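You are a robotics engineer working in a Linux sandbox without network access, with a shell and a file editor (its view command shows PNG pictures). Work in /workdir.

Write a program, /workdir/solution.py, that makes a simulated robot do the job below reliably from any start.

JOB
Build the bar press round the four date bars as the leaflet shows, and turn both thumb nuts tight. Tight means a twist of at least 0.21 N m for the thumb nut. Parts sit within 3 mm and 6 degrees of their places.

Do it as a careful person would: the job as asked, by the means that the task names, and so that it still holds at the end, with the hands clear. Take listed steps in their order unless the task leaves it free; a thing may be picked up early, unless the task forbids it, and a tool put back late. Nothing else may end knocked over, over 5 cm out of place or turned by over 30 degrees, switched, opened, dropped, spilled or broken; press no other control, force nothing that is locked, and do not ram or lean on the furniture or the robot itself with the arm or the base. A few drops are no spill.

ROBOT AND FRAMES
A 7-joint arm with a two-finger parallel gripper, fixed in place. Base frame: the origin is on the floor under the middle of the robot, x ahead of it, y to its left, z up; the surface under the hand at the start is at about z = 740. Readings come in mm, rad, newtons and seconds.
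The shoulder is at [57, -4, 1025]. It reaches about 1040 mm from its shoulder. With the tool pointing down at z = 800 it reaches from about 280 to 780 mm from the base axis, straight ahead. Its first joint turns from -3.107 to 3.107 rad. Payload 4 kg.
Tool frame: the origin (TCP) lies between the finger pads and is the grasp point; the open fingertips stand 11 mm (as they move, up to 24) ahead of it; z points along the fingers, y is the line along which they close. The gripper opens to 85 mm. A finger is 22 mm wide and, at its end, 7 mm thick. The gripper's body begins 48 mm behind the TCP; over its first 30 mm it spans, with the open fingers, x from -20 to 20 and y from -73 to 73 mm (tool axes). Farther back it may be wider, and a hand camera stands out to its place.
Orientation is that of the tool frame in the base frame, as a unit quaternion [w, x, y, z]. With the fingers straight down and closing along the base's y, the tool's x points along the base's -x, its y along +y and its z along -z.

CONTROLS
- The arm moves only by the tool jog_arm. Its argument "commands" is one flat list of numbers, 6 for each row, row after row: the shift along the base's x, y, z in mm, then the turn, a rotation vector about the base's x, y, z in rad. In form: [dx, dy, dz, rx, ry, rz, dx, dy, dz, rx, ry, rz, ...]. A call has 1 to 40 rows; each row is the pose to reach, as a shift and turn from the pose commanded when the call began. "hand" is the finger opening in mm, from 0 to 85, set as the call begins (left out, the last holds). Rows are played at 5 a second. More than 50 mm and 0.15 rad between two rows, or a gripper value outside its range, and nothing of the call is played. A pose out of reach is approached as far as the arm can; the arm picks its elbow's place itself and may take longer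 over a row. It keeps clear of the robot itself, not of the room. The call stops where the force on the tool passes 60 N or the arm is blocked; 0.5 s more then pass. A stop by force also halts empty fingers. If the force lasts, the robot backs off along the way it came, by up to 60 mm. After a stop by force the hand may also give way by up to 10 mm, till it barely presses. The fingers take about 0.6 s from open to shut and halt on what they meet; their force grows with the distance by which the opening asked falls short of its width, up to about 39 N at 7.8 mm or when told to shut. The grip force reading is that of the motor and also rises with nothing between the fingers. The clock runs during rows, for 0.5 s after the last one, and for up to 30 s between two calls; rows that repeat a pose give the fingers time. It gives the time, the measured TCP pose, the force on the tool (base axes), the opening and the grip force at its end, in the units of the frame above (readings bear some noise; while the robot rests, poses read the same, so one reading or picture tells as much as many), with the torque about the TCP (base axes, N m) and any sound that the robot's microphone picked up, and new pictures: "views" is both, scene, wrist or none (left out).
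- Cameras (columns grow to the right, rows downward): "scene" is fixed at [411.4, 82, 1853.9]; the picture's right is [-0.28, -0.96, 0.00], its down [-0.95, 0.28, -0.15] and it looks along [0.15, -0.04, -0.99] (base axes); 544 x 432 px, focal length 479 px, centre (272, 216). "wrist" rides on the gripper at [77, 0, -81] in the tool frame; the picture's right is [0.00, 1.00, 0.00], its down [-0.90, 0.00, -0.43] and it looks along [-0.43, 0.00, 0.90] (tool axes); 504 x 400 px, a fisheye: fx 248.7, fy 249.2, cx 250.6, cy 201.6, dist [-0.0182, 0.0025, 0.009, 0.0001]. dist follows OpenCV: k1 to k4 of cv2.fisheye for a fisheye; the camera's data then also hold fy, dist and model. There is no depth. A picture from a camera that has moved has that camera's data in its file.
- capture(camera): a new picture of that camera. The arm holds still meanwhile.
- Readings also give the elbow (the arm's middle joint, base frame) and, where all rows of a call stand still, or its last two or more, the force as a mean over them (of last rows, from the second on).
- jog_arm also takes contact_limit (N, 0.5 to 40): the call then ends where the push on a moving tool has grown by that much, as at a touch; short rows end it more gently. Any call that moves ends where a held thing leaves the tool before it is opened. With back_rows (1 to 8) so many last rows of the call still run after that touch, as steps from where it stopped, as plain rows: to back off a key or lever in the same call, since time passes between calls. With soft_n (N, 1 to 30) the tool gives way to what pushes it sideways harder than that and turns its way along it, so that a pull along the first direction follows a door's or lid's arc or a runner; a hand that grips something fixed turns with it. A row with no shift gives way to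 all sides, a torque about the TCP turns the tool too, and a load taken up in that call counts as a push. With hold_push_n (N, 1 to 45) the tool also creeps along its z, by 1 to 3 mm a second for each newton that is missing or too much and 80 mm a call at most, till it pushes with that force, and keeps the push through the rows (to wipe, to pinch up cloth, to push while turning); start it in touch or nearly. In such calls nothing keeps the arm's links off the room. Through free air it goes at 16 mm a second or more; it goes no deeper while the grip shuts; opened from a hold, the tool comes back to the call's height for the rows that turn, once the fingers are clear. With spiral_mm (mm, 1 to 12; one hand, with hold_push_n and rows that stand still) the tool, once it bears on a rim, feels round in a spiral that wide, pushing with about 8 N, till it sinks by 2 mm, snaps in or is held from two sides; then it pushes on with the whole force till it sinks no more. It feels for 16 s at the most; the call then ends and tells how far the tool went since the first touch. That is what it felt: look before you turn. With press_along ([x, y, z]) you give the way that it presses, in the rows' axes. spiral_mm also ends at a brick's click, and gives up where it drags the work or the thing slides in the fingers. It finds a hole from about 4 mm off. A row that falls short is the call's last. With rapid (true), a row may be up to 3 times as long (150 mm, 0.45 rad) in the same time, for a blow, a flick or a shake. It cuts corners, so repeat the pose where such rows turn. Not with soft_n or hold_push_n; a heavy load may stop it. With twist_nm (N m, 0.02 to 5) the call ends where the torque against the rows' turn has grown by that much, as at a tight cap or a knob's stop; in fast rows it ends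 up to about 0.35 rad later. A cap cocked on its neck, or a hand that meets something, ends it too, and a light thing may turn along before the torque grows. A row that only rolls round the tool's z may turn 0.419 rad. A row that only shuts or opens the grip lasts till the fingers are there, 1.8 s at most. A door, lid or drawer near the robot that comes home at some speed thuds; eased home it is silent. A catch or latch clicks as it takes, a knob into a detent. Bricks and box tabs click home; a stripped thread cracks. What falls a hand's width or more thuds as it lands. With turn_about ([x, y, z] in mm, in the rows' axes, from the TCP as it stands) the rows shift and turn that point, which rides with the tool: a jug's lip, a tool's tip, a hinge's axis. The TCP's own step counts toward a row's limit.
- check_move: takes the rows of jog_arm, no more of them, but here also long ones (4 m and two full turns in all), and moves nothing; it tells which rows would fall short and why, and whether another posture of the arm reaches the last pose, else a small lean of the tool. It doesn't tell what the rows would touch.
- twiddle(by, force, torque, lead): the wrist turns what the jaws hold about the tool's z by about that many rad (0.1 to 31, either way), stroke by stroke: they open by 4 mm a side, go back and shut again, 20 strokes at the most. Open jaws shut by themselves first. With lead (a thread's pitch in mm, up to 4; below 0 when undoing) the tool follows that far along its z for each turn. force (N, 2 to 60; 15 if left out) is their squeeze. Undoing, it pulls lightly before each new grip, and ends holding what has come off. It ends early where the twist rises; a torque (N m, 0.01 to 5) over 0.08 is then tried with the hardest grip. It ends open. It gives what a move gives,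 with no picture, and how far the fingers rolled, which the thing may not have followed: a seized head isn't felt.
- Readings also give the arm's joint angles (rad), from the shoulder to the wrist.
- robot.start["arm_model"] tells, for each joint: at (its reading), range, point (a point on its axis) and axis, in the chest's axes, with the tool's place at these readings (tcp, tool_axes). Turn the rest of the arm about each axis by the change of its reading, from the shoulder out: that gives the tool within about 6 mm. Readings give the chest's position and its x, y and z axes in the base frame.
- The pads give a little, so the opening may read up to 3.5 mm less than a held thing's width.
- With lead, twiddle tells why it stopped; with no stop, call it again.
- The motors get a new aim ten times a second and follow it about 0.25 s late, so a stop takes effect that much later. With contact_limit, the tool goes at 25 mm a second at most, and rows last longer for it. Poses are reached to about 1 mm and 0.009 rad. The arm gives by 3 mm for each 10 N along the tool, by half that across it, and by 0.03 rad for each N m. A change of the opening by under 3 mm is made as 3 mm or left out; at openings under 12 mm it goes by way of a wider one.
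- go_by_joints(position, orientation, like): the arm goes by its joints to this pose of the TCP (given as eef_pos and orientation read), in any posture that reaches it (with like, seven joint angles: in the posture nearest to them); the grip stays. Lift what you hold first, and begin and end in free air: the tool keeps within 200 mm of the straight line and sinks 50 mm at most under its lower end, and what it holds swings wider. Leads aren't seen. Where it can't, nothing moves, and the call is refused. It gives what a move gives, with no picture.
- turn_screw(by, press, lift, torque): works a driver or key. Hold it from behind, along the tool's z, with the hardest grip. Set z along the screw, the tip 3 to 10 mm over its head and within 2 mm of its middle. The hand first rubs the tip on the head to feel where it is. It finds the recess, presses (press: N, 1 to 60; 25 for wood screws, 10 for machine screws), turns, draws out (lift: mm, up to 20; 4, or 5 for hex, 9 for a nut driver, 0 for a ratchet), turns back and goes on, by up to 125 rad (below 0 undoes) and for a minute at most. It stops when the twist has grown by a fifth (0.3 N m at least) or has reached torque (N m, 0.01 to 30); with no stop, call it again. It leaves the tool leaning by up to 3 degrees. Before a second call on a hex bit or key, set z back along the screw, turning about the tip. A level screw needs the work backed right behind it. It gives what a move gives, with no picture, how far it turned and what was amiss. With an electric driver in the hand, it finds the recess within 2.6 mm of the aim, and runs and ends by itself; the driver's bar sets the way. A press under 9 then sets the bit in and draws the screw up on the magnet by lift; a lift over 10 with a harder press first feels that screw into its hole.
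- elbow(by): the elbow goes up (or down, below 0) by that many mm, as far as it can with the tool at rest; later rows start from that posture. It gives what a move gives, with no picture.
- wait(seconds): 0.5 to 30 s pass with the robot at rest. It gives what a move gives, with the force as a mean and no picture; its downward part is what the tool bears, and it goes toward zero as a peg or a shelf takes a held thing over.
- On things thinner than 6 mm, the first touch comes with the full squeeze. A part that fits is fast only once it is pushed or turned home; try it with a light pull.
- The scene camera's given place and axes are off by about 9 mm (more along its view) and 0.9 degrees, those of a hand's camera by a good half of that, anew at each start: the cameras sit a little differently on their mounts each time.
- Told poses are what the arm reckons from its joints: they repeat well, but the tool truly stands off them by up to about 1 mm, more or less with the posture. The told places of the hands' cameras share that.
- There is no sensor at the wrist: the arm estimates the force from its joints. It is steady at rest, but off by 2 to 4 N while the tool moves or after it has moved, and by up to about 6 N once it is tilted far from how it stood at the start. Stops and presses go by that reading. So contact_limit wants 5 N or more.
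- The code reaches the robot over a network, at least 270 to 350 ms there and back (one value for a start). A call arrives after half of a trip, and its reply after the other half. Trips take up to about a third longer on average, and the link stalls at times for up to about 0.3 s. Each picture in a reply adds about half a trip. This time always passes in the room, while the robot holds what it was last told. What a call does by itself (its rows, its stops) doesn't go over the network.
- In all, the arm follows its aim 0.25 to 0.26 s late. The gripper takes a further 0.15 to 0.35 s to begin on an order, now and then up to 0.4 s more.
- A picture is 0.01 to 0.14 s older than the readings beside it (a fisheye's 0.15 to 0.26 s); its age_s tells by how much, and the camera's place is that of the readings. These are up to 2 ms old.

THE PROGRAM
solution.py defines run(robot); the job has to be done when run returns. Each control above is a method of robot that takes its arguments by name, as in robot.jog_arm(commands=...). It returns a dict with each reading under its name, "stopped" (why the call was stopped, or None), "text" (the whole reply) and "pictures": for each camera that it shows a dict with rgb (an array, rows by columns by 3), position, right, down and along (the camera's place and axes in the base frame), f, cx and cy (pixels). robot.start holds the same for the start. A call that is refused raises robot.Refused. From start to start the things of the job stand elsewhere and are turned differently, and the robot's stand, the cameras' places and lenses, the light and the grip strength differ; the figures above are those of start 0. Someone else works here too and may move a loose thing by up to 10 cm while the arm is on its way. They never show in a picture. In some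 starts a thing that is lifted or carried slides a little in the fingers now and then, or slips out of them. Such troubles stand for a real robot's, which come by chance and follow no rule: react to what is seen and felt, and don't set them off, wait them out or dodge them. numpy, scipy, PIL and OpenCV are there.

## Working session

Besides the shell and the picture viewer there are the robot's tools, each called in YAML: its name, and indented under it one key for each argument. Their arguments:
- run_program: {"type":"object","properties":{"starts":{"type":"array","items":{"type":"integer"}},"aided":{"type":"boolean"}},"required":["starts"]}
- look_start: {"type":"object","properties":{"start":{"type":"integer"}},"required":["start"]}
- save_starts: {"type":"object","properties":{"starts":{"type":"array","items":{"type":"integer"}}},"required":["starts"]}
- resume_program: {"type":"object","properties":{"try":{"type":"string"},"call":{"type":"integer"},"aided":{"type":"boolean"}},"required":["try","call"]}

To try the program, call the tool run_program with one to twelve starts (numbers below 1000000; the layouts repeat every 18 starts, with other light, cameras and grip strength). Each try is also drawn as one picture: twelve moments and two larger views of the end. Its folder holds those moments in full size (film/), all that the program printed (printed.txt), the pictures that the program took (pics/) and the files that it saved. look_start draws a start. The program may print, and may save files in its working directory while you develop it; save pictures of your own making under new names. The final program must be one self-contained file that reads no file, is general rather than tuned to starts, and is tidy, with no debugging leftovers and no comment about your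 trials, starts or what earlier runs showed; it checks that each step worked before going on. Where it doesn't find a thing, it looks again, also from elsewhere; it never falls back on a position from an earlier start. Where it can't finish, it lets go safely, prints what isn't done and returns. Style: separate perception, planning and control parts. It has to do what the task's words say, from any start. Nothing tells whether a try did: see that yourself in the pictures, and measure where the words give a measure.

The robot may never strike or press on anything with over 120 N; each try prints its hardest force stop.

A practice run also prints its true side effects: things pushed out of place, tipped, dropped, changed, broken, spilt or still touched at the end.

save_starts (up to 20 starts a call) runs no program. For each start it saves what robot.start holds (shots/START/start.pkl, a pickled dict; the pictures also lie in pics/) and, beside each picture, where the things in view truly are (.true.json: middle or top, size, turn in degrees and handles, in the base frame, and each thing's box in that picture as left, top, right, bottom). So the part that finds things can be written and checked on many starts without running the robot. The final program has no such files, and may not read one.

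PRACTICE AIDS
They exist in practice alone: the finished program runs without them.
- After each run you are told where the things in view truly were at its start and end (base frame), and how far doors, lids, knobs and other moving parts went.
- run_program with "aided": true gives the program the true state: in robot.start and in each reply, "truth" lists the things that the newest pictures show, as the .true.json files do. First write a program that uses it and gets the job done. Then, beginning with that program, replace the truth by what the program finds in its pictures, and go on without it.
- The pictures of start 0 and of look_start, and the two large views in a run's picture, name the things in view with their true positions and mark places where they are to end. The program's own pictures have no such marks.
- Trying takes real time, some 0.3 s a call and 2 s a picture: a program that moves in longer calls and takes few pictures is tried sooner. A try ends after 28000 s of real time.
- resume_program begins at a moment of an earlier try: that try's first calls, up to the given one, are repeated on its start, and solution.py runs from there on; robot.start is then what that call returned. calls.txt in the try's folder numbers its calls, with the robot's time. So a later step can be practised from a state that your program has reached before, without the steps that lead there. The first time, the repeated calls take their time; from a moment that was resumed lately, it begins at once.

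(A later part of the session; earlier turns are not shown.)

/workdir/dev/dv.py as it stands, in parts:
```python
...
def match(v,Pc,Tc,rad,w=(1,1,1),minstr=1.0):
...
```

```bash
cd /workdir; cat src/20_models.py src/50_arm.py
```

```text
# ======================================================================================================
# Models of the things and of the hand
# ======================================================================================================

@dataclass
class Edges:
    """Points on edges, with the edge's direction and the normals of the two faces that meet there."""
    points: np.ndarray
    along: np.ndarray
    first: np.ndarray
    second: np.ndarray
    smooth: np.ndarray  # lines on a round face, which only show where they form its outline

    def __getitem__(self, which):
        return Edges(*[column[which] for column in vars(self).values()])

    def moved(self, place):
        turn = place[:3, :3].T
        return Edges(apply(place, self.points), self.along @ turn, self.first @ turn, self.second @ turn, self.smooth)


def stations(half, spacing):
    count = max(4, round(2 * half / spacing))
    return ((np.arange(count) + 0.5) / count * 2 - 1) * half


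def circle(count, start=0.0):
    angles = (np.arange(count) + start) * 2 * np.pi / count
    return np.stack([np.cos(angles), np.sin(angles), 0 * angles], 1)


def rim(centre, radius, face, spacing, hole=False):
    for out in circle(max(12, round(2 * np.pi * radius / spacing))):
        yield centre + radius * out, np.cross(Z, out), face, -out if hole else out, False


def edges_of(solid, spacing):
    centre, half = solid.place[:3, 3], solid.half
    if solid.round:
        for face in (Z, -Z):
            yield from rim(centre + face * half[2], half[0], face, spacing)
        for out, before, after in zip(circle(32), circle(32, -0.5), circle(32, 0.5)):
            for height in stations(half[2], spacing):
                yield centre + half[0] * out + height * Z, Z, before, after, True
        return
    for along, one, two in ((X, Y, Z), (Y, X, Z), (Z, X, Y)):
        for first, second in itertools.product((one, -one), (two, -two)):
            for station in stations(half @ along, spacing):
                yield centre + (first + second) * half + station * along, along, first, second, False


@dataclass(eq=False)
class Shape:
    """A kind of thing. Its origin is under its middle, x runs along it and z is up as it is built in."""
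    name: str
    colour: str
    solids: list
    holes: tuple = ()  # x and diameter of holes that run through along z
    spacing: float = 4.0
    turns: int = 2  # in how many turns about z it looks the same
    rounding: float = 0.0  # how far inside of its solids its outline runs

    def __post_init__(self):
        corners = np.array([s.place[:3, 3] + side * s.half for s in self.solids for side in (-1, 1)])
        self.size = np.ptp(corners, axis=0)
        self.span = np.linalg.norm(self.size)
        self.centre = Z * self.size[2] / 2
        self.skin = np.vstack([solid.surface(self.spacing) for solid in self.solids])
        rows = [row for solid in self.solids for row in edges_of(solid.moved(pose(), -self.rounding), self.spacing)]
        edges = Edges(*map(np.array, zip(*rows)))
        filled = sum(self.contains(edges.points + (self.rounding + 0.2) * (a * edges.first + b * edges.second))
                     for a, b in ((1, 1), (1, -1), (-1, 1)))
        rows = [row for row, count in zip(rows, filled) if row[4] or count in (0, 2)]
        for (x, diameter), (height, face) in itertools.product(self.holes, ((self.size[2], Z), (0, -Z))):
            rows += rim(x * X + height * Z, diameter / 2, face, 1.5, hole=True)
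        self.edges = Edges(*map(np.array, zip(*rows)))

    def contains(self, points):
        return np.any([solid.distance(points) < 0 for solid in self.solids], axis=0).astype(int)

    def equals(self, place):
        """The places in which it looks the same as in this one."""
        return [place @ pose(turn=Z * 2 * np.pi * k / self.turns) for k in range(self.turns)]

    def resting(self, turn):
        """Its place when it lies on z = 0 with its middle over the origin, turned so."""
        place = pose(turn=turn) @ pose(-self.centre)
        return shifted(place, -Z * apply(place, self.skin)[:, 2].min())


TABLE_Z = 740.0
STUD_X, STUD_TOP = 108.0, 102.0
PIN_X, PIN_Y = 85.0, 48.0
BASE_TOP = 10.0
GROOVES = (0.0, -35.0, 35.0, -70.0, 70.0)
CELLS = (-17.5, 17.5, -52.5, 52.5)
RACK_SLOTS = (-88.0, -44.0, 0.0, 44.0, 88.0)

MAT = Shape("mat", "grey", [box(307, 248, 0, 8)], spacing=12)
RACK = Shape("rack", "wood", [box(219, 108, 0, 10)], spacing=8)
BASE = Shape("base", "grey",
             [box(249.1, 123.8, 0, BASE_TOP)]
             + [post(7.6, BASE_TOP, STUD_TOP, x) for x in (-STUD_X, STUD_X)]
             + [post(5.3, BASE_TOP, 25, x, y) for x in (-PIN_X, PIN_X) for y in (-PIN_Y, PIN_Y)], spacing=5)
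BASE.edges = BASE.edges[BASE.edges.points[:, 2] > BASE_TOP - 0.1]  # its sides mirror the table
WALL = Shape("wall", "wood",
             [box(190, 11, 0, 28, y=-2.5)]
             + [box(29.8, 7, 0, 28, x, 4.5) for x in CELLS] + [box(22.4, 7, 0, 28, x, 4.5) for x in (-83.8, 83.8)],
             holes=((-PIN_X, 6.8), (PIN_X, 6.8)), turns=1)
PLATE = Shape("plate", "white", [box(88, 3.7, 0, 32)])
BAR = Shape("bar", "brown", [box(75, 27, 0, 20)], spacing=3, rounding=0.9)
BLOCK = Shape("block", "brown", [box(78, 29, 0, 12), box(42.8, 18, 11.5, 34)], spacing=3, rounding=0.45)
BEAM = Shape("beam", "grey", [box(244, 28, 0, 14)], holes=((-STUD_X, 10), (STUD_X, 10)), spacing=5)
SPACER = Shape("spacer", "black", [post(22, 0, 12)], holes=((0, 9.4),), spacing=2, turns=24)
NUT = Shape("nut", "brass", [post(16, 0, 5), post(29.5, 5, 16)], holes=((0, 8.7),), spacing=2, turns=24)
PARTS = {WALL: 2, PLATE: 5, BAR: 4, BLOCK: 4, BEAM: 1, SPACER: 2, NUT: 2}
ONE_WAY_UP = (BLOCK, NUT)


@dataclass(eq=False)
class Thing:
    shape: Shape
    place: np.ndarray
    score: float = 0.0  # how well the pictures bear it out, from 0 to 1
    seen: int = 0  # how many of its edge points they show
    across: float = 0.0  # the score of only those edges that run across it

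    @property
    def centre(self):
        return apply(self.place, self.shape.centre)

    @property
    def top(self):
        return apply(self.place, self.shape.skin)[:, 2].max()

    def solids(self, grow=0.0):
        return [solid.moved(self.place, grow) for solid in self.shape.solids]


def finger_reach(gap):
    """How far the fingertips stand ahead of the TCP."""
    return 24.3 - 57.15 * (1 - np.sqrt(1 - (gap / 114.3 - 0.1) ** 2))


def link(start, end, width, thickness):
    """A link of a finger between two joints, which are given as y and z in the tool's frame."""
    start, end = np.array([0, *start]), np.array([0, *end])
    return Solid(pose((start + end) / 2, X * np.arctan2(end[2] - start[2], end[1] - start[1])),
                 np.array([width, np.linalg.norm(end - start) + thickness, thickness]) / 2)


def gripper(gap):
    """The fingers and the palm in the tool's frame."""
    tip, inner = finger_reach(gap), gap / 2
    solids = [box(40, 84, -80, -50)]
    for side in (-1, 1):
        knuckle = (side * (inner + 25.5), tip - 51.3)
        solids += [box(22, 7.6, tip - 38, tip, y=side * (inner + 3.8)),
                   link((side * (inner + 7.5), tip - 42), knuckle, 27, 11),
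                   link(knuckle, (side * (55.5 + 0.08 * gap), -64 - 0.28 * gap), 27, 11),
                   link((side * 13, -77.5), (side * (inner + 7.5), tip - 44.4), 39, 12)]
    return solids


WRIST = [post(88, -330, -80), box(65, 80, -130, -66, x=72)]


# ======================================================================================================
# Control: the arm
# ======================================================================================================

HOME = tool_pose((450, 0, 1080), np.pi)
HOME_JOINTS = [0.0, 0.2, 0.0, 1.5, 0.0, 1.45, 0.0]


class Trouble(Exception):
    """A step didn't work; the table has to be looked over before it is tried again."""


class Arm:
    def __init__(self, robot):
        self.robot = robot
        self.camera = Camera(robot.start)
        self.load = np.zeros((0, 3))  # points of what the hand holds, in the tool's frame
        self.skyline = TABLE_Z + STUD_TOP  # the top of the highest thing on the table
        self.read(robot.start)

    def read(self, reply):
        self.reply = reply
        self.tool = tool_place(reply)
        self.gap = reply["finger_gap"]
        expected = middle_yaw(self.tool[:3, 3]) + reply["joint angles"][6]
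        self.yaw = expected + wrap(lean_and_yaw(self.tool)[1] - expected)
        return reply

    def jog(self, rows, **options):
        return self.read(self.robot.jog_arm(commands=[float(value) for row in rows for value in row], **options))

    def twiddle(self, **options):
        return self.read(self.robot.twiddle(**options))

    def unfold(self):
        """Changes to the posture that the planning goes by if the shoulder or the wrist is bent over backward."""
        joints = self.reply["joint angles"]
        if min(joints[1], joints[5]) < 0:
            turn = np.roll(Rotation.from_matrix(HOME[:3, :3]).as_quat(), 1)
            self.read(self.robot.go_by_joints(position=HOME[:3, 3].tolist(), orientation=turn.tolist(), like=HOME_JOINTS))

    def rows_to(self, target, step, high):
        """Rows along a straight line; the yaw goes the way round that the last joint allows."""
        lean, yaw = lean_and_yaw(target)
        middle = middle_yaw(target[:3, 3])
        yaw = self.yaw + wrap(yaw - self.yaw) if abs(wrap(yaw - self.yaw)) < 0.3 else middle + wrap(yaw - middle)
        start = np.array([*self.tool[:3, 3], *lean_and_yaw(self.tool)[0], self.yaw])
        way = np.array([*target[:3, 3], *lean, yaw]) - start
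        whole = abs(way[6]) < 2.4
        way = way if whole else way * 2 / abs(way[6])
        count = int(np.clip(np.ceil(max(np.linalg.norm(way[:3]) / step, (np.linalg.norm(way[3:6]) + abs(way[6])) / 0.13)), 1, 37))
        rows = []
        for point in start + np.linspace(0, 1, count + 1)[1:, None] * way:
            tool = tool_pose(point[:3], point[6], point[3:6])
            tool = raised(tool, self.skyline, self.load) if high else tool
            rows.append([*(tool[:3, 3] - start[:3]), *rotation_vector(tool @ inverse(self.tool))])
        return rows, whole

    def move(self, target, step=36, look=False, high=False, **options):
        """Goes there in a straight line, or else high over everything. Tells whether it got there without a stop."""
        while True:
            rows, whole = self.rows_to(target, step, high)
            views = "wrist" if look and whole else "none"
            if self.jog(rows + rows[-1:] * (2 if look else 1), views=views, **options)["stopped"]:
                return False
            if whole:
                return True

    def feel(self, target, step, limit=6, **options):
        """Goes there by steps of this length, but stops at a touch. Tells whether it touched nothing."""
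        return self.move(target, step, contact_limit=limit, **options)

    def error(self, target):
        """How far the tool is off: in mm, with its turn taken at a hand's length."""
        return np.linalg.norm(target[:3, 3] - self.tool[:3, 3]) + 80 * np.linalg.norm(rotation_vector(inverse(target) @ self.tool))

    def above(self, tool):
        """The pose over this one in which the hand and its load pass over everything."""
        high = raised(tool, self.skyline, self.load)
        if np.linalg.norm(wrist_offset(high)) > FULL_REACH:
            high = raised(within_reach(high), self.skyline, self.load)
        return high

    def rise(self, **options):
        above = self.above(self.tool)
        if above[2, 3] > self.tool[2, 3] + 3:
            self.move(above, 25, **options)

    def travel(self, target, **options):
        """Goes over everything to the place above the target."""
        self.rise()
        above = self.above(target)
        if not self.move(above, high=True, **options) or self.error(above) > 15:
            raise Trouble(f"the arm didn't get there: {self.reply['stopped']}")

    def set_hand(self, opening):
        self.jog([[0] * 6] * 4, hand=float(opening))

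    def view(self):
        """The picture of the last move, or else a new one."""
        if "wrist" not in self.reply["pictures"] or self.reply["stopped"]:
            self.jog([[0] * 6] * 2, views="wrist")
        return View(self.camera, self.reply)

    def look_from(self, target, **options):
        self.travel(target, look=True, **options)
        return self.view()
```

```bash
cd /workdir; cat dev/exp.py; cat dev/dbg.py; cat nn.sh; cat dev/ed.py; cat dev/h.py; cat dev/v.py; ls runs
```

```text
def _build(self):
    import os
    for m in range(9):
        try: os.close(os.open(f'/workdir/tmp/lock{m}',os.O_CREAT|os.O_EXCL)); break
        except FileExistsError: pass
    self.arm.unfold(); self.get_bearings(); arm=self.arm
    bars=sorted([t for t in self.scene.loose if t.shape is BAR],key=lambda t:tilt(t.place)>.05)
    def grip(h):
        arm.set_hand(h); return f"{arm.gap:.1f},{arm.reply['finger_force']:.1f}"+('!' if arm.reply['stopped'] else '')
    mode,op,h=(('side',40,25.9),('end',85,71.5),('side',40,25.3))[m%3]
    for k,bar in enumerate(bars):
        self.study(bar)
        tool=bar.place@grasps(BAR)[0][1]
        if mode=='end': tool=bar.place@pose(Z*8,Z*np.pi/2)@DOWN@pose(-Z*finger_reach(75))
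        tool=min((tool,tool@pose(turn=Z*np.pi)),key=posture_cost)
        arm.travel(tool,hand=op); arm.feel(tool,5,6); out=[]; after=99
        for j in range(16):
            grip(op); out.append(grip(h)); after-=1
            if arm.reply['stopped']: after=min(after,1)
            if after==0: break
        print(mode,h,len(out),' '.join(out)); grip(op); arm.rise()
Builder.build=_build


# ---------------- development only ----------------
import pickle as _pk, time as _tm, traceback as _tb
np.set_printoptions(suppress=True, linewidth=220, precision=2)
_LOG=[]; _CALLS=[]; _NOTES=[]; _FITS=[]
def _d(t): return f"{t.shape.name} {t.centre[0]:.1f} {t.centre[1]:.1f} {t.centre[2]:.1f} y{heading(t.place[:3,0])/DEG:.1f} t{tilt(t.place)/DEG:.1f} s{t.score:.2f}"
def _note(*a): _NOTES.append(f"[{len(_LOG)-1}] "+' '.join(str(x) for x in a))
def _truth(t):
    for r in _LOG[::-1]:
        if r.get('truth'):
            c=[q for q in r['truth'] if t.shape.name.replace('beam','bridge') in q['name'] and np.linalg.norm(t.centre-q['centre'])<25]
            if c: q=min(c,key=lambda q:np.linalg.norm(t.centre-q['centre'])); return f"| true d{t.centre-q['centre']} y{q['yaw']:.0f} t{q['tilt']}"
            return '| ?'
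    return ''
def _keep(tag,views,things): _FITS.append((len(_LOG)-1,tag,[v.n for v in views],[(t.shape.name,t.place.copy(),t.score) for t in things]))
class _Robot:
    def __init__(s,r): s._r=r; s.start=r.start; s.Refused=r.Refused; _LOG.append(r.start); _CALLS.append(('start',{})); r.start['n']=0
    def __getattr__(s,name):
        def call(**kw):
            r=getattr(s._r,name)(**kw); r['n']=len(_LOG); _LOG.append(r); _CALLS.append((name,kw))
            l,y=lean_and_yaw(tool_place(r)); st=(r['stopped'] or '')
            st='TOUCH' if 'changed by as much' in st else st[:250]
            k={a:(round(b,1) if isinstance(b,float) else b) for a,b in kw.items() if a!='commands' and b!='none'}
            c=np.array(kw['commands'][-6:-3]) if 'commands' in kw else ''
            _NOTES.append(f"   {len(_LOG)-1} {name[:3]} {r['time_s']:.0f}s {c} {k or ''} -> {r['eef_pos']} l{l[:2]/DEG} y{y/DEG:.1f} F{r['force']} g{r['finger_gap']}/{r['finger_force']} q7 {r['joint angles'][6]} {st} {r.get('fingers rolled','')}"+(' TEXT '+' '.join(l for l in r['text'].split('\n') if not l.startswith(('time_s','eef','orient','force','finger_','joint','elbow','chest','truth')))[:400] if name=='twiddle' or 'spiral_mm' in kw else ''))
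            return r
        return call
def _wrap(owner,name,after=None,before=None):
    f=getattr(owner,name) if owner is not None else globals()[name]
    def g(*a,**k):
        if before: before(*a,**k)
        r=f(*a,**k)
        if after: after(r,*a,**k)
        return r
    if owner is None: globals()[name]=g
    else: setattr(owner,name,g)
_S={'deep':0}
_wrap(View,'__init__',lambda r,s,c,rep: setattr(s,'n',rep.get('n')))
def _a(r,s,g,v,*a,**k):
    if not _S['deep']: _note('settle',_d(r),_truth(r)); _keep('settle',v,[r])
_wrap(Scene,'settle',_a)
def _a(r,s,v,*a): _S['deep']=0; _note('loose',len(s.loose),s.low,s.high,'; '.join(_d(t) for t in s.things)); _keep('survey',v,s.things)
_wrap(Scene,'fallen_parts',lambda r,*a:_note('fallen','; '.join(_d(t)+' c%.2f '%a[0].credit(t)+_truth(t) for t in sorted(r,key=lambda t:-a[0].credit(t))[:3])))
_wrap(Scene,'find_loose',_a,lambda *a:_S.update(deep=1))
def _a(r,s,v,*a): _note('press',r,'moved',(s.base.place-_S['b'])[:3,3],_d(s.base)); _keep('press',v,s.press)
_wrap(Scene,'follow_press',_a,lambda s,*a:_S.update(b=s.base.place.copy()))
def _a(r,shape,grip,view,*a):
    r,sl=r; g=inverse(view.tool)@r.place; _note('held SLID' if sl else 'held',_d(r),'d',apply(g,shape.centre)-apply(grip,shape.centre),rotation_vector(g@inverse(grip))/DEG,_truth(r)); _keep('held',[view],[r])
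_wrap(None,'fit_held',_a)
def _a(r,c,b,v): _note('calib',_d(r),c.mount[:3,3],rotation_vector(inverse(c.told_mount)@c.mount)/DEG,_truth(r)); _S['mount']=c.mount; _S['wood']=c.wood
_wrap(None,'calibrate',_a)
def _a(r,s,part):
    if r is None: _note('plan none')
    else: g=inverse(r.grip); _note('plan',f'cost {r.cost:.1f} open {r.opening:.0f} at',apply(g,Z*finger_reach(r.handling.width)),'lean',np.round(tilt(g@DOWN)/DEG),'tool lean',np.round(tilt(r.tool@DOWN)/DEG),r.handling.width,r.up,f'{_tm.process_time()-_S["t"]:.1f}s')
_wrap(Builder,'plan',_a,lambda *a:_S.update(t=_tm.process_time()))
def _a(t,s,shape,seat,v):
    if t is not None: _note('SEATED',_d(t),'off',(inverse(seat)@t.place)[:3,3],_truth(t)); _keep('seated',v,s.press+[t])
_wrap(Scene,'seated',_a)
_wrap(None,'speckle_height',lambda r,*a: r and _note('speckle',r))
_wrap(Builder,'height_over',lambda r,s,seat:_note('height %.1f'%r,(inverse(s.scene.base.place@seat)@s.arm.tool@s.grip)[:2,3]))
_wrap(Builder,'build_in',None,lambda s,shape:_note('=====',shape.name))
_wrap(Builder,'put_aside',None,lambda s:_note('PUT ASIDE'))
_wrap(Trouble,'__init__',None,lambda s,*a:_note('TROUBLE',*a))
_wrap(Builder,'run_down',None,lambda s,way:_note('run down',way,[(inverse(s.scene.base.place)@t.place)[:3,3] for t in s.scene.built if t.shape is NUT]))
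_wrap(Builder,'touch_down',lambda r,*a:_note('touch %.1f'%r))
_DROP={}   # name: how many are dropped on purpose
exec(open('/workdir/dev/drops.txt').read())
_rng=np.random.default_rng()
def _a(s):
    n=s.held.shape.name
    if _DROP.get(n,0)>0:
        _DROP[n]-=1; arm=s.arm; goal=arm.above(free_seats(s.scene,s.held.shape)[0]@inverse(s.grip)); f=_rng.uniform(0,0.9)*(_rng.random()<.7)
        way=(goal[:3,3]-arm.tool[:3,3])*(1,1,0); turn=np.clip(rotation_vector(goal@inverse(arm.tool))[2],-1,1)
        _note('DROP',n,round(f,2)); arm.move(shifted(arm.tool,way*f)@pose(turn=-Z*turn*f)); arm.move(shifted(arm.tool,unit(way)*(110 if f else 3)),hand=float(s.pick.handling.width+8)); arm.set_hand(0)
        raise Trouble('dropped on purpose')
_wrap(Builder,'over_seat',None,_a)
_run=run
def run(robot):
    t=_tm.time()
    try: _run(_Robot(robot))
    except Exception: _NOTES.append(_tb.format_exc()); print(_tb.format_exc()[-600:])
    print('calls',len(_LOG),'pics',sum(bool(r.get('pictures')) for r in _LOG),'robot s',_LOG[-1]['time_s'],'real',round(_tm.time()-t),'cpu',round(_tm.process_time()))
    open('notes.txt','w').write('\n'.join(_NOTES)+'\n')
    _pk.dump(_LOG,open('log.pkl','wb')); _pk.dump((_CALLS,_FITS,_S),open('dbg.pkl','wb'))
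#!/bin/bash
# nn.sh run from to [all]: notes between calls
f=$(ls -d /workdir/runs/$1*/notes.txt | head -1)
awk -v a=${2:-0} -v b=${3:-99999} -v all=${4:-} '{n=$1; gsub(/[\[\]]/,"",n); if(n+0>=a && n+0<=b && (all!="" || $0 ~ /^\[/)) print}' $f | sed 's/  */ /g; s/\[ /[/g; s/ \]/]/g; s/.views.: .wrist./W/; s/.contact_limit./cl/' | cut -c1-${W:-190}
def sub(p,*pairs):
    p='/workdir/'+p; s=open(p).read()
    for a,b in pairs:
        assert s.count(a)==1,(p,a,s.count(a))
        s=s.replace(a,b)
    open(p,'w').write(s)
def cut(p,start,end,new):
    p='/workdir/'+p; s=open(p).read(); assert s.count(start)==1,(start,s.count(start))
    i=s.index(start); j=s.index(end,i+1) if end else len(s)
    open(p,'w').write(s[:i]+new+s[j:])
"""offline harness: exec the src pieces"""
import glob, pickle, sys, time, os
os.environ['OMP_NUM_THREADS']='1'; os.environ['OPENBLAS_NUM_THREADS']='1'
_src=''.join(open(f).read() for f in sorted(glob.glob('/workdir/src/[0-8]*.py')))
open('/workdir/tmp/_all.py','w').write(_src)
sys.path.insert(0,'/workdir/tmp')
from _all import *
import _all
np.set_printoptions(suppress=True,linewidth=200,precision=2)
SURV=[18,19,20,22,25,26,27,28,30,31,33,35]
def load(path):
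    L=pickle.load(open(path,'rb')); cam=Camera(L[0]); vs=[]
    for r in L:
        if 'wrist' in r.get('pictures',{}):
            v=View(cam,r); v.r=r; v.rgb=r['pictures']['wrist']['rgb']; vs.append(v)
    return cam,vs,L
def truths(L):
    tr=[]
    for r in L:
        for t in r.get('truth',[]):
            if not any(q['name']==t['name'] and np.linalg.norm(np.subtract(q['centre'],t['centre']))<6 for q in tr): tr.append(t)
    return tr
def desc(t): return f"{t.shape.name:6s} {t.centre[0]:6.1f} {t.centre[1]:6.1f} {t.centre[2]:5.1f} yaw {heading(t.place[:3,0])/DEG:6.1f} tilt {tilt(t.place)/DEG:4.1f} s {t.score:.2f}"
COL={'mat':(255,255,255),'base':(255,0,255),'wall':(0,255,0),'plate':(255,0,0),'bar':(0,255,255),'block':(255,255,0),'beam':(255,0,255),'spacer':(0,255,0),'nut':(0,0,255)}
def show(v,things,scale=2,crop=None,label=True,others=None,r=12):
    x0,y0,x1,y1=crop or (0,0,504,400)
    im=cv2.resize(v.rgb[y0:y1,x0:x1],None,fx=scale,fy=scale,interpolation=cv2.INTER_CUBIC)
    for t in things:
        P=v.pixels(visible_edges(v,t,in_the_way(v,t,things if others is None else others)).points); c=COL.get(t.shape.name,(255,0,255))
        for u in P: cv2.circle(im,(int(((u[0]-x0+.5)*scale-.5)*16),int(((u[1]-y0+.5)*scale-.5)*16)),r,c,-1,cv2.LINE_AA,4)
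        if len(P) and label: u=(P.mean(0)-(x0,y0))*scale; cv2.putText(im,f'{t.score*100:.0f}',(int(u[0])-8,int(u[1])),0,.45,c,1,cv2.LINE_AA)
    return im
def around(v,t,things=None,size=(120,90),scale=3,**kw):
    c=np.clip(v.pixels(t.centre).astype(int),np.array(size)//2,np.array([504,400])-np.array(size)//2)
    return show(v,things or [t],scale,(c[0]-size[0]//2,c[1]-size[1]//2,c[0]+size[0]//2,c[1]+size[1]//2),**kw)
def save(ims,path,cols=2):
    if not isinstance(ims,list): ims=[ims]; cols=1
    h=max(i.shape[0] for i in ims); w=max(i.shape[1] for i in ims); rows=(len(ims)+cols-1)//cols
    W=np.zeros((rows*h,cols*w,3),np.uint8)
    for k,i in enumerate(ims): W[(k//cols)*h:(k//cols)*h+i.shape[0],(k%cols)*w:(k%cols)*w+i.shape[1]]=i
    cv2.imwrite(path,W[...,::-1])

SH={s.name:s for s in (MAT,RACK,BASE,WALL,PLATE,BAR,BLOCK,BEAM,SPACER,NUT)}
def loadrun(d):
    d=glob.glob(f'/workdir/runs/{d}*')[0] if not d.startswith('/') else d
    cam,vs,L=load(d+'/log.pkl'); C,F,S=pickle.load(open(d+'/dbg.pkl','rb'))
    cam.mount=S['mount']; cam.wood=S['wood']; V={v.r['n']:v for v in vs}
    F=[(n,tag,ns,[Thing(SH[a],b,c) for a,b,c in th]) for n,tag,ns,th in F]
    return cam,V,L,C,F
"""v.py run n1 n2 ... [--c x0,y0,x1,y1] [--s scale] [--raw]: views with the fits made on them"""
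from h import *
a=sys.argv[1:]; opt=lambda k,d:(a[a.index(k)+1] if k in a else d)
crop=tuple(map(int,opt('--c','0,0,504,400').split(','))); sc=float(opt('--s',1.5)); cols=int(opt('--n',2))
ns=[]
for x in a[1:]:
    if x.startswith('--'): break
    ns.append(x)
cam,V,L,C,F=loadrun(a[0]); ims=[]
for n in ns:
    raw=n.endswith('r'); n=int(n.rstrip('r')); th={}
    for k,tag,vn,t in F:
        if n in vn and not (tag=='survey' and th): th[tag]=t
    if 'seated' in th: th.pop('press',0)
    im=show(V[n],[] if raw else sum(th.values(),[]),sc,crop,r=10 if sc<3 else 14); cv2.putText(im,str(n),(5,20),0,.7,(255,255,255),2); ims.append(im)
save(ims,'/workdir/tmp/a.png',cols)
002_start5
003_start0
004_start4
004_start5
004_start6
005_start3
006_start3
007_start3
008_start3
009_start3
010_start3
011_start18
011_start19
011_start20
011_start22
011_start25
011_start26
011_start27
011_start28
011_start30
011_start31
011_start33
011_start35
012_start4
013_start4
013_start5
013_start7
014_start4
014_start5
014_start7
015_start3
015_start6
015_start7
016_start36
016_start37
016_start38
016_start43
016_start45
016_start46
016_start48
016_start51
018_start36
018_start4
018_start48
019_start22
019_start3
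019_start4
020_start4
```

```bash
cd /workdir; cat src/31_fit.py; sed -n 1,131p src/10_geometry.py | grep -n "^def \|^class \|^[A-Z]"
```

```text
# ======================================================================================================
# Perception: fitting models to the edges in pictures
# ======================================================================================================

@dataclass
class Marks:
    """A model's visible edge points in one view, and the picture's edges that lie across each of them."""
    points: np.ndarray
    slopes: np.ndarray  # pixels across the edge for each mm that the point moves
    swell: np.ndarray  # the same for each mm that the model is too lean all round
    offsets: np.ndarray  # pixels from the point to each of the picture's edges
    strengths: np.ndarray
    across: np.ndarray  # which of the points lie on edges that run across the model

    def motion(self, pivot):
        """Pixels across the edges for each unit of a step in the pivot's frame."""
        turn = pivot[:3, :3]
        return np.hstack([self.slopes @ turn, np.cross(self.points - pivot[:3, 3], self.slopes) @ turn])


def visible_edges(view, thing, screens):
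    eye = view.eye[:3, 3]
    edges = thing.shape.edges.moved(thing.place)
    first, second = [((eye - edges.points) * face).sum(1) > 0 for face in (edges.first, edges.second)]
    edges = edges[np.where(edges.smooth | (thing.shape is BAR), first ^ second, first | second)]
    edges = edges[view.margin(view.pixels(edges.points)) > 4]
    for solid in thing.solids(-0.4 - thing.shape.rounding) + view.hand + screens:
        edges = edges[~solid.hides(eye, edges.points)]
    return edges


def in_the_way(view, thing, others):
    """The solids of those other things that can hide a part of this one."""
    eye = view.eye[:3, 3]

    def cone(some):
        ray = some.centre - eye
        return unit(ray), np.arcsin(min(1, some.shape.span / 2 / np.linalg.norm(ray)))

    axis, angle = cone(thing)
    near = [other for other in others
            if other is not thing and np.arccos(min(1, cone(other)[0] @ axis)) < angle + cone(other)[1]]
    return [solid for other in near for solid in other.solids(-0.4)]


def find_marks(view, thing, others, radius, count):
    """Looks up to radius pixels to both sides of the thing's edges, for the count best edges there."""
    edges = visible_edges(view, thing, in_the_way(view, thing, others))
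    if not len(edges.points):
        return Marks(edges.points, edges.points, np.zeros(0), np.zeros((0, count)), np.zeros((0, count)), edges.smooth)
    pixels = view.pixels(edges.points)
    derivative = np.stack([view.pixels(edges.points + 0.1 * axis) - pixels for axis in (X, Y, Z)], -1) / 0.1
    along = unit(np.einsum("nij,nj->ni", derivative, edges.along))
    across = along[:, ::-1] * (-1, 1)
    slopes = np.einsum("nij,ni->nj", derivative, across)
    swell = ((edges.first + edges.second) * slopes).sum(1) / (1 + (edges.first * edges.second).sum(1))
    outward = np.where(swell < 0, -1, 1)[:, None]
    across, slopes = across * outward, slopes * outward

    steps = np.arange(-radius - 2, radius + 2.1, 0.5)
    line = pixels[:, None] + steps[:, None] * across[:, None]
    light = sum(view.at(line + side * along[:, None]) for side in (-1.2, 0, 1.2)) / 3
    change = light[:, 2:] - light[:, :-2]
    change = np.linalg.norm(change - 0.5 * change.mean(-1, keepdims=True), axis=-1)
    before, middle, after = change[:, 2:-4], change[:, 3:-3], change[:, 4:-2]
    offsets = steps[4:-4] + np.clip(0.25 * (before - after) / np.minimum(before - 2 * middle + after, -1e-9), -1, 1)

    tone = tones(light) - view.wood()
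    colour = likeness(thing.shape.colour, tone)
    inside, outside = colour[:, :-8], colour[:, 8:]
    sight = view.eye[:3, 3] - edges.points
    crease = ((sight * edges.first).sum(1) > 0) & ((sight * edges.second).sum(1) > 0)
    suits = np.where(crease[:, None], 0.15 + 0.425 * (inside + outside), (0.15 + 0.85 * inside) * (1 - 0.35 * outside))
    if thing.shape is BAR:  # a speckle has brown beyond it, the bar's outline has not
        beyond = [likeness("brown", tones(view.at(line + far * across[:, None])) - view.wood()) for far in (4, 6, 8)]
        suits = suits * (1 - 0.7 * np.mean(beyond, axis=0)[:, 4:-4])
    strengths = edge_strength(tone[:, 7:-1] - tone[:, 1:-7]) * suits * ((middle >= before) & (middle > after))
    best = np.argsort(-strengths, axis=1)[:, :count]
    offsets, strengths = np.take_along_axis(offsets, best, 1), np.take_along_axis(strengths, best, 1)
    return Marks(edges.points, slopes, np.abs(swell), offsets, strengths, np.abs(edges.along @ thing.place[:3, 0]) < 0.7)


def agreement(motion, offsets, strengths, steps, width):
    """For each step and mark: the weight of the edge that suits it best, and the way left to that edge."""
    gaps = offsets.astype(np.float32) - (steps @ motion.T).astype(np.float32)[..., None]
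    weights = strengths.astype(np.float32) / (1 + (gaps / np.float32(width)) ** 2) ** 2
    best = weights.argmax(-1)[..., None]
    return np.take_along_axis(weights, best, -1)[..., 0], np.take_along_axis(gaps, best, -1)[..., 0]


def best_step(motion, offsets, strengths, spread, so_far, widths, tries):
    """The step that lays most marks onto edges, climbing from many starts within the spread."""
    steps = np.random.default_rng(0).normal(size=(tries, len(spread))) * spread - so_far
    steps[0] = 0
    products = (motion[:, :, None] * motion[:, None]).reshape(len(motion), -1)

    def keep_best(count, width, every=1):
        weights, _ = agreement(motion[::every], offsets[::every], strengths[::every], steps, width)
        return steps[np.argsort((((steps + so_far) / spread) ** 2).sum(1) / 2 - every * weights.sum(1))[:count]]

    steps = keep_best(32, widths[0], 1 + len(motion) // 120)
    for width in widths:
        for _ in range(3):
            weights, gaps = agreement(motion, offsets, strengths, steps, width)
            weights = weights * 2 / width ** 2
            curvature = (weights @ products).reshape(len(steps), len(spread), -1) + np.diag(spread ** -2.0)
            pull = (weights * gaps) @ motion - (steps + so_far) / spread ** 2
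            steps = steps + np.linalg.solve(curvature, pull[..., None])[..., 0]
        steps = keep_best(max(1, len(steps) // 2), width)
    return steps[0]


def spread_of(shift, height, lean, turn):
    """How far a guess may be off: sideways and in height in mm, in lean and about z in degrees."""
    return np.array([shift, shift, height, lean * DEG, lean * DEG, turn * DEG]) + 1e-5


def stacked(marks):
    return np.vstack([m.offsets for m in marks]), np.vstack([m.strengths for m in marks])


def fit(things, views, spread, others=(), pivot=None):
    """Moves the things, as one rigid body, onto the views' edges. Gives them anew, each with its score.

    The spread holds in the pivot's frame, or else in the base's axes about the first thing's centre.
    """
    pivot = pose(things[0].centre) if pivot is None else pivot
    others = [other for other in others if other not in things]
    scale = max(view.camera.lens["f"] / np.linalg.norm(view.eye[:3, 3] - pivot[:3, 3]) for view in views)
    wide = int(np.clip(2 * scale * max(spread[:3].max(), spread[3:].max() * things[0].shape.size.max() / 2), 4, 24))
    total = np.zeros(6)
    for radius, widths, tries in ((wide, (max(2, wide / 4), 2, 1.3), 1500), (4, (1.5, 1), 1), (2, (1,), 1)):
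        moved = [Thing(thing.shape, nudged(thing.place, pivot, total)) for thing in things]
        marks = [find_marks(view, thing, moved + others, radius, 2 + radius // 5) for thing in moved for view in views]
        motion = np.vstack([np.column_stack([m.motion(pivot @ pose(total[:3])), m.swell]) for m in marks])
        if len(motion) < 10:
            return moved
        step = best_step(motion, *stacked(marks), np.append(spread, 0.2), np.append(total, 0), widths, tries)
        total = total + step[:6]
    weights = agreement(motion, *stacked(marks), step[None], 2.0)[0][0]
    ends = np.cumsum([len(m.points) for m in marks])[len(views) - 1::len(views)]
    across = np.concatenate([m.across for m in marks])
    return [Thing(thing.shape, nudged(thing.place, pivot, total), own.sum() / (len(own) + 5), len(own),
                  own[which].sum() / (which.sum() + 5))
            for thing, own, which in zip(things, np.split(weights, ends), np.split(across, ends))]


def joint_score(things):
    return sum(thing.score * thing.seen for thing in things) / (sum(thing.seen for thing in things) + 5)


def calibrate(camera, base, views):
    """Finds the camera's true place on the tool, and with it the base's place, from views of the base."""
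    plate = Shape("plate of the base", BASE.colour, BASE.solids[:1])
    plate.edges = plate.edges[plate.edges.points[:, 2] > BASE_TOP - 0.1]
    spread = np.concatenate([spread_of(8, 0, 0, 2), spread_of(5, 5, 0.5, 0.5)])
    total = np.zeros(12)
    place = base.place
    for shape, radius, widths, tries in ((plate, 24, (10, 6, 4), 300), (plate, 10, (4, 3, 2), 1),
                                         (BASE, 4, (2, 1), 1), (BASE, 2, (1,), 1)):
        marks = [find_marks(view, Thing(shape, place), [], radius, 2 + radius // 5) for view in views]
        motion = np.vstack([np.hstack([m.motion(place), -m.motion(view.eye)]) for m, view in zip(marks, views)])
        step = best_step(motion, *stacked(marks), spread, total, widths, tries)
        total = total + step
        place = base.place @ pose(total[:3], total[3:6])
        camera.mount = camera.told_mount @ pose(total[6:9], total[9:])
    return Thing(BASE, place, float(agreement(motion, *stacked(marks), step[None], 2.0)[0].mean()))


3:The file has five parts: geometry, models of the things, perception (hand camera only), planning and
21:X, Y, Z = np.eye(3)
22:DEG = np.pi / 180
25:def pose(position=(0, 0, 0), turn=(0, 0, 0)):
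34:def inverse(place):
38:def apply(place, points):
42:def shifted(place, by):
46:def nudged(place, pivot, step):
51:def rotation_vector(place):
55:def tilt(place):
60:def heading(vector):
64:def wrap(angle):
68:def unit(vectors):
72:def turn_between(a, b):
78:def ramp(value, zero, one):
83:class Solid:
124:def box(length, width, bottom, top, x=0.0, y=0.0):
128:def post(diameter, bottom, top, x=0.0, y=0.0):
```

```bash
cd /workdir; grep -h -o "q7 [-0-9.]* .*" runs/016*/notes.txt | cut -d' ' -f3- | sed 's/[0-9.-]\+/N/g' | cut -c1-260 | sort | uniq -c | sort -rn | head -20; for r in runs/016*; do echo $r; tail -3 $r/printed.txt | cut -c1-200; done
```

```text
   3264  
     80 TOUCH 
     21 the twist at the wrist rose to the torque asked for N TEXT mean force: [N, N, N] torque: [N, N, N] fingers rolled: N strokes: N stopped: the twist at the wrist rose to the torque asked for
     21  N TEXT mean force: [N, N, N] torque: [N, N, N] fingers rolled: N strokes: N
     12 stopped in row N: the arm was blocked; the commanded pose is now the measured one 
     11 stopped in row N: the held thing left the tool; the commanded pose is now the measured one 
      4 stopped in row N: the arm was blocked (forearm on something outside); the commanded pose is now the measured one 
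      2   TEXT mean force: [N, N, N] torque: [N, N, N] the tool went since the first touch: [N, N, N]
      1 stopped in row N: it sank and bears again, or is held from two sides; the commanded pose is now the measured one  TEXT mean force: [N, N, N] torque: [N, N, N] the tool went since the first touch: [N, N, N] stopped in row N: it sank and bears again, or is held 
runs/016_start36
Not finished: the arm didn't get there: None. The nuts aren't tight. Not built in: wall, wall, plate, plate, plate, plate, plate, bar, bar, bar, bar, block, block, block, block, beam, spacer, spacer, 
calls 4 pics 3 robot s 10.1 real 11 cpu 1
runs/016_start37
the arm didn't get there: stopped in row 12: the held thing left the tool; the commanded pose is now the measured one; looking again
The press is built and both nuts are tight.
calls 437 pics 198 robot s 1582.0 real 2165 cpu 113
runs/016_start38
the arm didn't get there: stopped in row 8: the arm was blocked; the commanded pose is now the measured one; looking again
Not finished: too many attempts have failed. The nuts aren't tight. Not built in: spacer, nut, nut.
calls 455 pics 264 robot s 1522.4 real 1850 cpu 369
runs/016_start43
the arm didn't get there: stopped in row 6: the held thing left the tool; the commanded pose is now the measured one; looking again
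The press is built and both nuts are tight.
calls 467 pics 229 robot s 1767.4 real 2434 cpu 242
runs/016_start45
the arm didn't get there: stopped in row 9: the arm was blocked; the commanded pose is now the measured one; looking again
Not finished: too many attempts have failed. The nuts aren't tight. Not built in: nut.
calls 615 pics 350 robot s 2302.1 real 2850 cpu 579
runs/016_start46
the block doesn't go in; looking again
The press is built and both nuts are tight.
calls 620 pics 291 robot s 2214.0 real 2950 cpu 259
runs/016_start48
the bar isn't held as it should be (opening 24.3 mm); looking again
Not finished: too many attempts have failed. The nuts aren't tight. Not built in: bar, block, block, block, block, beam, spacer, spacer, nut, nut.
calls 428 pics 269 robot s 1525.2 real 1805 cpu 407
runs/016_start51
The press is built and both nuts are tight.
calls 398 pics 176 robot s 1384.0 real 1966 cpu 84
```

```bash
cd /workdir; python3 - <<'E'
import glob,re
for d in sorted(glob.glob('runs/016*')):
    out=[];cur=None
    for l in open(d+'/notes.txt'):
        m=re.match(r'\[(\d+)\] ===== (\w+)',l)
        if m: cur=[m[2]+'@'+m[1]]; out.append(cur)
        m=re.match(r'\[\d+\] height ([-\d.]+)',l)
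        if m and cur is not None and (len(cur)==1 or cur[-1]!=m[1]): cur.append(m[1])
        if cur is not None and 'SLID' in l: cur.append('S')
        if cur is not None and 'TROUBLE' in l: cur.append('T')
    print(d[5:],' | '.join(' '.join(c) for c in out if c[0][:3] in ('blo','bea','spa') or len(c)>3))
E
```

```text
016_start36 
016_start37 block@242 7.3 0.5 | block@260 6.2 0.1 | block@278 7.2 -0.5 | block@297 6.2 1.5 | beam@315 31.4 -0.2 | spacer@335 17.5 -1.5 | spacer@353 16.8 0.6
016_start38 wall@35 S 8.9 -0.5 | plate@108 S 22.3 -0.7 | block@236 6.3 -0.6 | block@255 5.8 -1.2 | block@274 5.9 -1.4 | block@292 S 8.0 6.6 3.9 T | beam@325 30.8 4.7 | spacer@343 17.1 -3.6 | spacer@360 T | spacer@373 T | spacer@386 T | spacer@399 T | spacer@412 T | spacer@425 T | spacer@438 T | spacer@451 T
016_start43 block@233 T | block@252 S 9.2 S 6.8 5.5 6.4 5.4 6.8 2.2 | block@288 S 5.7 -1.0 | beam@308 31.5 -1.4 | spacer@327 T | spacer@346 16.9 -1.5 | spacer@363 17.6 -1.9
016_start45 block@320 T | block@338 S 8.5 6.5 2.4 | block@361 S 7.9 7.1 6.2 S S 7.7 6.6 0.0 | block@397 S 6.5 -0.4 | block@419 S 8.6 S 6.6 -0.0 | beam@444 31.4 0.6 | spacer@463 17.4 -2.0 | spacer@480 17.5 -2.3
016_start46 plate@116 22.0 13.0 22.0 13.2 22.0 13.1 22.3 13.3 22.6 13.2 22.5 12.6 T | bar@215 S 27.3 25.8 | block@335 T | block@350 S 8.3 6.0 1.3 | block@375 6.7 0.1 | block@393 6.6 -0.7 | block@414 S 7.1 S 4.5 6.7 5.3 6.3 5.0 S 8.7 5.2 S S 12.9 T | block@477 S 6.3 5.8 -0.5 | beam@500 31.5 0.1 | spacer@521 16.9 -1.4 | spacer@538 16.3 -1.2
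016_start48 bar@280 S 25.9 26.9
016_start51 bar@183 S 26.0 27.4 26.1 | block@224 6.6 0.3 | block@242 6.4 -0.2 | block@261 6.0 -1.6 | beam@279 31.7 2.2 | spacer@297 17.2 -2.1 | spacer@314 -7.2 -4.8
```

```bash
cd /workdir; W=230 ./nn.sh 016_start46 414 450 a
```

```text
 414 jog 1274s [3.24 -59.92 0.15] {W} -> [660.6, 68.3, 879.7] l[0.24 0.09] y-87.1 F[-1.4, -0.3, -0.5] g24.0/0.1 q7 1.021 
[414] press True moved [-0.01 0.08 0.14] base 639.0 127.9 791.6 y2.9 t0.3 s0.64
[414] SEATED block 656.7 128.8 788.2 y92.7 t0.1 s0.59 off [-0.28 0.63 -0.18] | true d[-0.34 0.84 0.21] y3 t0
[414] ===== block
 415 jog 1280s [-7.16 -247.52 -0.1] {'hand': 60} -> [653.0, -179.3, 879.2] l[0.18 0.32] y158.3 F[-1.2, 0.5, 0.2] g60.0/0.2 q7 -0.389 
 416 jog 1282s [-2.73 -109.28 0.36] {W, 'hand': 60} -> [650.1, -288.7, 879.3] l[-0.23 -0.12] y107.8 F[-0.4, 0.0, -0.7] g60.0/0.1 q7 -0.995 
 417 jog 1285s [-114.15 -36.36 0.26] {W, 'hand': 60} -> [536.2, -324.8, 879.9] l[-0.03 0.16] y108.0 F[1.1, 0.2, -0.7] g60.0/0.0 q7 -0.939 
[417] settle block 597.0 -321.8 765.2 y107.8 t0.0 s0.63 | true d[-0.01 0.19 0.25] y18 t0
[417] plan cost 5.1 open 36 at [0. 0. 16.5] lean 0.0 tool lean 0.0 18 None 0.2s
 418 jog 1287s [60.8 3.02 -0.32] {'hand': 36.0} -> [597.1, -321.7, 879.6] l[-0.02 0.16] y107.4 F[-0.5, 0.1, -0.7] g36.0/0.0 q7 -0.963 
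 419 jog 1291s [-0.1 -0.08 -64.38] {W, cl: 8} -> [596.7, -322.0, 815.4] l[0. -0.] y107.8 F[-0.2, 0.1, 0.1] g36.0/0.1 q7 -0.974 
[419] settle block 596.9 -321.8 765.2 y107.8 t0.0 s0.64 | true d[-0.06 0.21 0.2] y18 t0
 420 jog 1294s [0.24 0.23 -26.49] {cl: 6} -> [596.9, -322.2, 788.8] l[0. -0.] y107.8 F[-0.9, 0.3, 0.1] g36.0/0.1 q7 -0.979 
 421 jog 1296s [0. 0. 0.] {'hand': 0.0} -> [596.9, -322.2, 789.1] l[0. -0.] y107.8 F[-1.1, 0.1, 0.5] g18.0/28.9 q7 -0.979 
 422 jog 1298s [0. 0. 20.] -> [597.2, -322.2, 809.0] l[0. -0.] y107.8 F[-1.5, -1.0, -2.6] g18.0/28.5 q7 -0.983 
 423 jog 1300s [0. 0. 89.04] -> [597.4, -322.1, 898.1] l[0. -0.] y108.0 F[0.3, 0.1, -1.3] g18.0/28.9 q7 -0.937 
 424 jog 1304s [65.78 315.13 0.05] -> [663.1, -7.0, 897.9] l[0.08 -0.21] y-137.4 F[0.0, 0.3, -1.7] g18.0/28.9 q7 0.325 
 425 jog 1307s [28.95 138.32 0.19] {W} -> [691.9, 131.4, 897.8] l[0. -0.16] y-87.2 F[-0.4, -0.5, -0.8] g18.0/28.6 q7 1.03 
[425] held block 692.4 131.2 873.8 y-87.4 t0.1 s0.59 d [0.19 0.46 0.07] [0.03 -0.01 0.15] | true d[0.41 0.24 -0.16] y-177 t0
[425] press True moved [-0.1 -0.16 -0.03] base 638.9 127.8 791.6 y2.8 t0.2 s0.64
 426 jog 1311s [-0.31 -0.5 -61.39] {W, cl: 8} -> [691.3, 130.8, 836.3] l[-0.08 -0.24] y-87.2 F[-0.8, 0.3, 1.6] g18.0/28.7 q7 0.99 
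[426] held block 691.8 130.7 812.4 y-87.3 t0.3 s0.66 d [0.25 0.49 -0.02] [-0.13 0.13 0.07] | true d[-0.15 0.7 0.43] y-177 t0
[426] press True moved [0.22 0.15 -0.] base 639.3 127.9 791.6 y2.8 t0.1 s0.64
 427 jog 1313s [0.72 0.24 -9.11] {cl: 8} -> [692.5, 131.5, 827.3] l[-0.41 0.23] y-87.2 F[0.2, -0.7, 0.7] g18.0/28.3 q7 0.993 
 428 jog 1316s [-0.48 -0.46 -9.11] {cl: 8} -> [692.1, 130.9, 818.0] l[0. -0.16] y-86.8 F[0.3, 1.2, 0.1] g18.0/29.5 q7 0.983 
 429 jog 1317s [0. 0. 0.] {W} -> [692.1, 131.0, 818.1] l[0. -0.16] y-86.8 F[0.2, 1.2, 0.1] g18.0/28.6 q7 0.983 
[429] held SLID block 692.3 131.9 795.4 y-86.7 t2.6 s0.62 d [1.22 0.25 -1.21] [0.49 2.5 -0.06] | true d[0.34 1.86 1.42] y-177 t0
[429] height 7.1 [-1.79 -0.18]
 430 jog 1320s [0. 0. 24.88] -> [691.5, 130.6, 843.5] l[0. -0.16] y-86.8 F[-0.4, 0.2, -3.3] g18.0/29.2 q7 0.998 
 431 jog 1321s [0.52 0.39 -8.49] {W, cl: 8} -> [692.3, 130.6, 834.8] l[-2.41 -0.87] y-87.3 F[-1.1, -1.2, -0.4] g18.0/28.7 q7 0.965 
[431] held block 693.1 130.3 812.0 y-87.2 t0.4 s0.58 d [-0.26 0.23 0.14] [-0.14 -0.32 -0.02] | true d[0.05 1.26 0.97] y-177 t3
[431] press True moved [0.17 -0.14 -0.02] base 639.4 127.8 791.6 y2.8 t0.1 s0.64
 432 jog 1323s [-0.31 0.4 -8.65] {cl: 8} -> [692.0, 131.5, 825.9] l[-2.75 -0.38] y-87.8 F[-1.1, -0.2, 0.3] g18.0/28.6 q7 0.956 
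 433 jog 1326s [-0.01 -0.5 -8.75] {cl: 8} -> [692.3, 130.9, 817.6] l[-2.01 -0.62] y-87.2 F[-1.3, -0.1, -2.1] g18.0/28.9 q7 0.962 
 434 jog 1327s [0. 0. 0.] {W} -> [692.1, 131.1, 817.4] l[-2.01 -0.62] y-87.2 F[-1.4, -0.2, -2.1] g18.0/28.2 q7 0.962 
[434] held SLID block 692.8 129.7 792.8 y-87.3 t4.2 s0.66 d [-1.44 0.2 1.94] [-0.27 -4.79 0.11] | true d[0.78 -0.31 -0.18] y-177 t2
[434] height 4.5 [2.3 0.23]
 435 jog 1330s [0. 0. 27.45] -> [692.1, 131.1, 845.1] l[-2.01 -0.62] y-87.2 F[-1.3, -0.5, -3.1] g18.0/29.2 q7 0.981 
 436 jog 1332s [-0.02 -0.76 -8.16] {W, cl: 8} -> [692.3, 130.2, 836.9] l[1.86 0.13] y-87.2 F[-0.8, 0.1, 0.5] g18.0/28.8 q7 1.009 
[436] held block 692.7 130.5 812.3 y-87.3 t0.2 s0.62 d [0.07 0.06 -0.02] [-0.23 0.2 -0.01] | true d[0.74 0.51 -0.71] y-177 t2
[436] press True moved [-0.13 -0.29 -0.06] base 639.3 127.5 791.5 y2.8 t0.1 s0.64
 437 jog 1334s [0.41 0.25 -9.05] {cl: 8} -> [692.8, 130.3, 827.3] l[2.12 -0.27] y-86.8 F[-0.6, 0.3, 0.2] g18.0/29.1 q7 1.011 
 438 jog 1337s [-0.09 0.15 -8.45] {cl: 8} -> [692.4, 130.5, 819.2] l[2.19 0.14] y-87.2 F[0.5, 0.9, 0.5] g18.0/28.6 q7 1.004 
 439 jog 1338s [0. 0. 0.] {W} -> [692.4, 130.5, 819.4] l[2.19 0.14] y-87.2 F[0.5, 1.0, 0.6] g18.0/29.2 q7 1.004 
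[439] held block 692.8 130.9 794.9 y-87.1 t0.3 s0.58 d [-0. 0.08 -0.17] [-0.19 -0.31 -0.04] | true d[-0.16 -0.1 -0.06] y-177 t2
[439] height 6.7 [-0.33 0.37]
 440 jog 1340s [0. 0. -10.7] {cl: 8} -> [693.1, 130.4, 818.0] l[2.26 0.22] y-87.1 F[0.2, 0.7, 0.9] g18.0/29.2 q7 1.007 TOUCH 
[440] height 5.3 [-0.25 1.01]
[440] height 5.3 [-0.25 1.01]
 441 jog 1342s [0. 0. 26.7] -> [692.4, 130.6, 845.5] l[2.19 0.14] y-87.2 F[-0.6, 0.4, -2.6] g18.0/28.8 q7 1.021 
 442 jog 1344s [-0.41 -0.69 -8.8] {W, cl: 8} -> [692.0, 129.7, 836.2] l[2.19 0.14] y-87.2 F[-1.9, 0.3, 1.1] g18.0/28.9 q7 1.016 
[442] held block 692.4 130.2 811.7 y-87.1 t0.6 s0.62 d [0.13 0.05 -0.13] [-0.19 0.47 -0.1] | true d[0.41 0.23 -0.29] y-177 t3
[442] press True moved [-0. -0.12 0.02] base 639.3 127.4 791.5 y2.8 t0.1 s0.64
 443 jog 1346s [0.04 1.19 -8.47] {cl: 8} -> [691.9, 130.6, 827.3] l[2.19 0.14] y-87.2 F[-1.2, -0.3, 0.6] g18.0/29.2 q7 1.011 
 444 jog 1349s [0.14 0.29 -8.57] {cl: 8} -> [692.1, 131.1, 818.7] l[1.79 -0.12] y-87.6 F[0.5, -0.6, 0.2] g18.0/28.9 q7 0.991 
 445 jog 1350s [0. 0. 0.] {W} -> [692.2, 131.1, 819.0] l[1.87 -0.21] y-87.7 F[0.5, -0.6, 0.2] g18.0/28.7 q7 0.991 
[445] held block 692.7 131.4 794.5 y-87.6 t0.2 s0.57 d [0.09 0.02 -0.13] [-0.06 0.21 -0.11] | true d[0.72 0.43 -0.49] y-178 t2
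[445] height 6.3 [-0.99 0.31]
 446 jog 1352s [0. 0. -10.28] {cl: 8} -> [692.7, 130.9, 817.7] l[1.53 0.28] y-87.6 F[0.6, 0.1, 0.0] g18.0/28.8 q7 0.998 TOUCH 
[446] height 5.0 [-0.55 0.44]
[446] height 5.0 [-0.55 0.44]
 447 jog 1355s [0. 0. 27.03] -> [692.4, 131.4, 845.1] l[1.62 0.2] y-87.6 F[-0.1, -0.1, -2.3] g18.0/28.5 q7 1.014 
 448 jog 1356s [-0.38 -1.39 -8.37] {W, cl: 8} -> [691.5, 129.6, 836.9] l[1.87 -0.2] y-87.1 F[-0.4, 0.8, 0.4] g18.0/29.9 q7 1.012 
[448] held SLID block 692.0 130.3 812.9 y-87.1 t2.1 s0.63 d [0.47 0.06 -0.61] [-0.16 2.38 -0.06] | true d[1.05 0.32 -0.1] y-177 t4
[448] press True moved [0.34 0.19 0.05] base 639.7 127.5 791.6 y2.8 t0.1 s0.64
 449 jog 1358s [0.81 1.06 -0.58] {W, cl: 8} -> [692.1, 131.0, 835.9] l[-0.24 -0.09] y-87.2 F[-0.5, 0.3, -1.3] g18.0/28.4 q7 1.002 
[449] held block 692.6 130.7 811.8 y-87.1 t0.1 s0.65 d [-0.11 0.01 0.12] [-0.06 0.05 -0.12] | true d[0.64 0.72 -0.24] y-177 t1
[449] press True moved [-0.27 0.11 -0.31] base 639.4 127.7 791.3 y2.8 t0.1 s0.64
 450 jog 1360s [-0.7 0.34 -8.8] {cl: 8} -> [692.2, 131.5, 826.9] l[-0.16 -0.17] y-87.2 F[-0.7, -0.5, 0.5] g18.0/28.7 q7 0.997 
```

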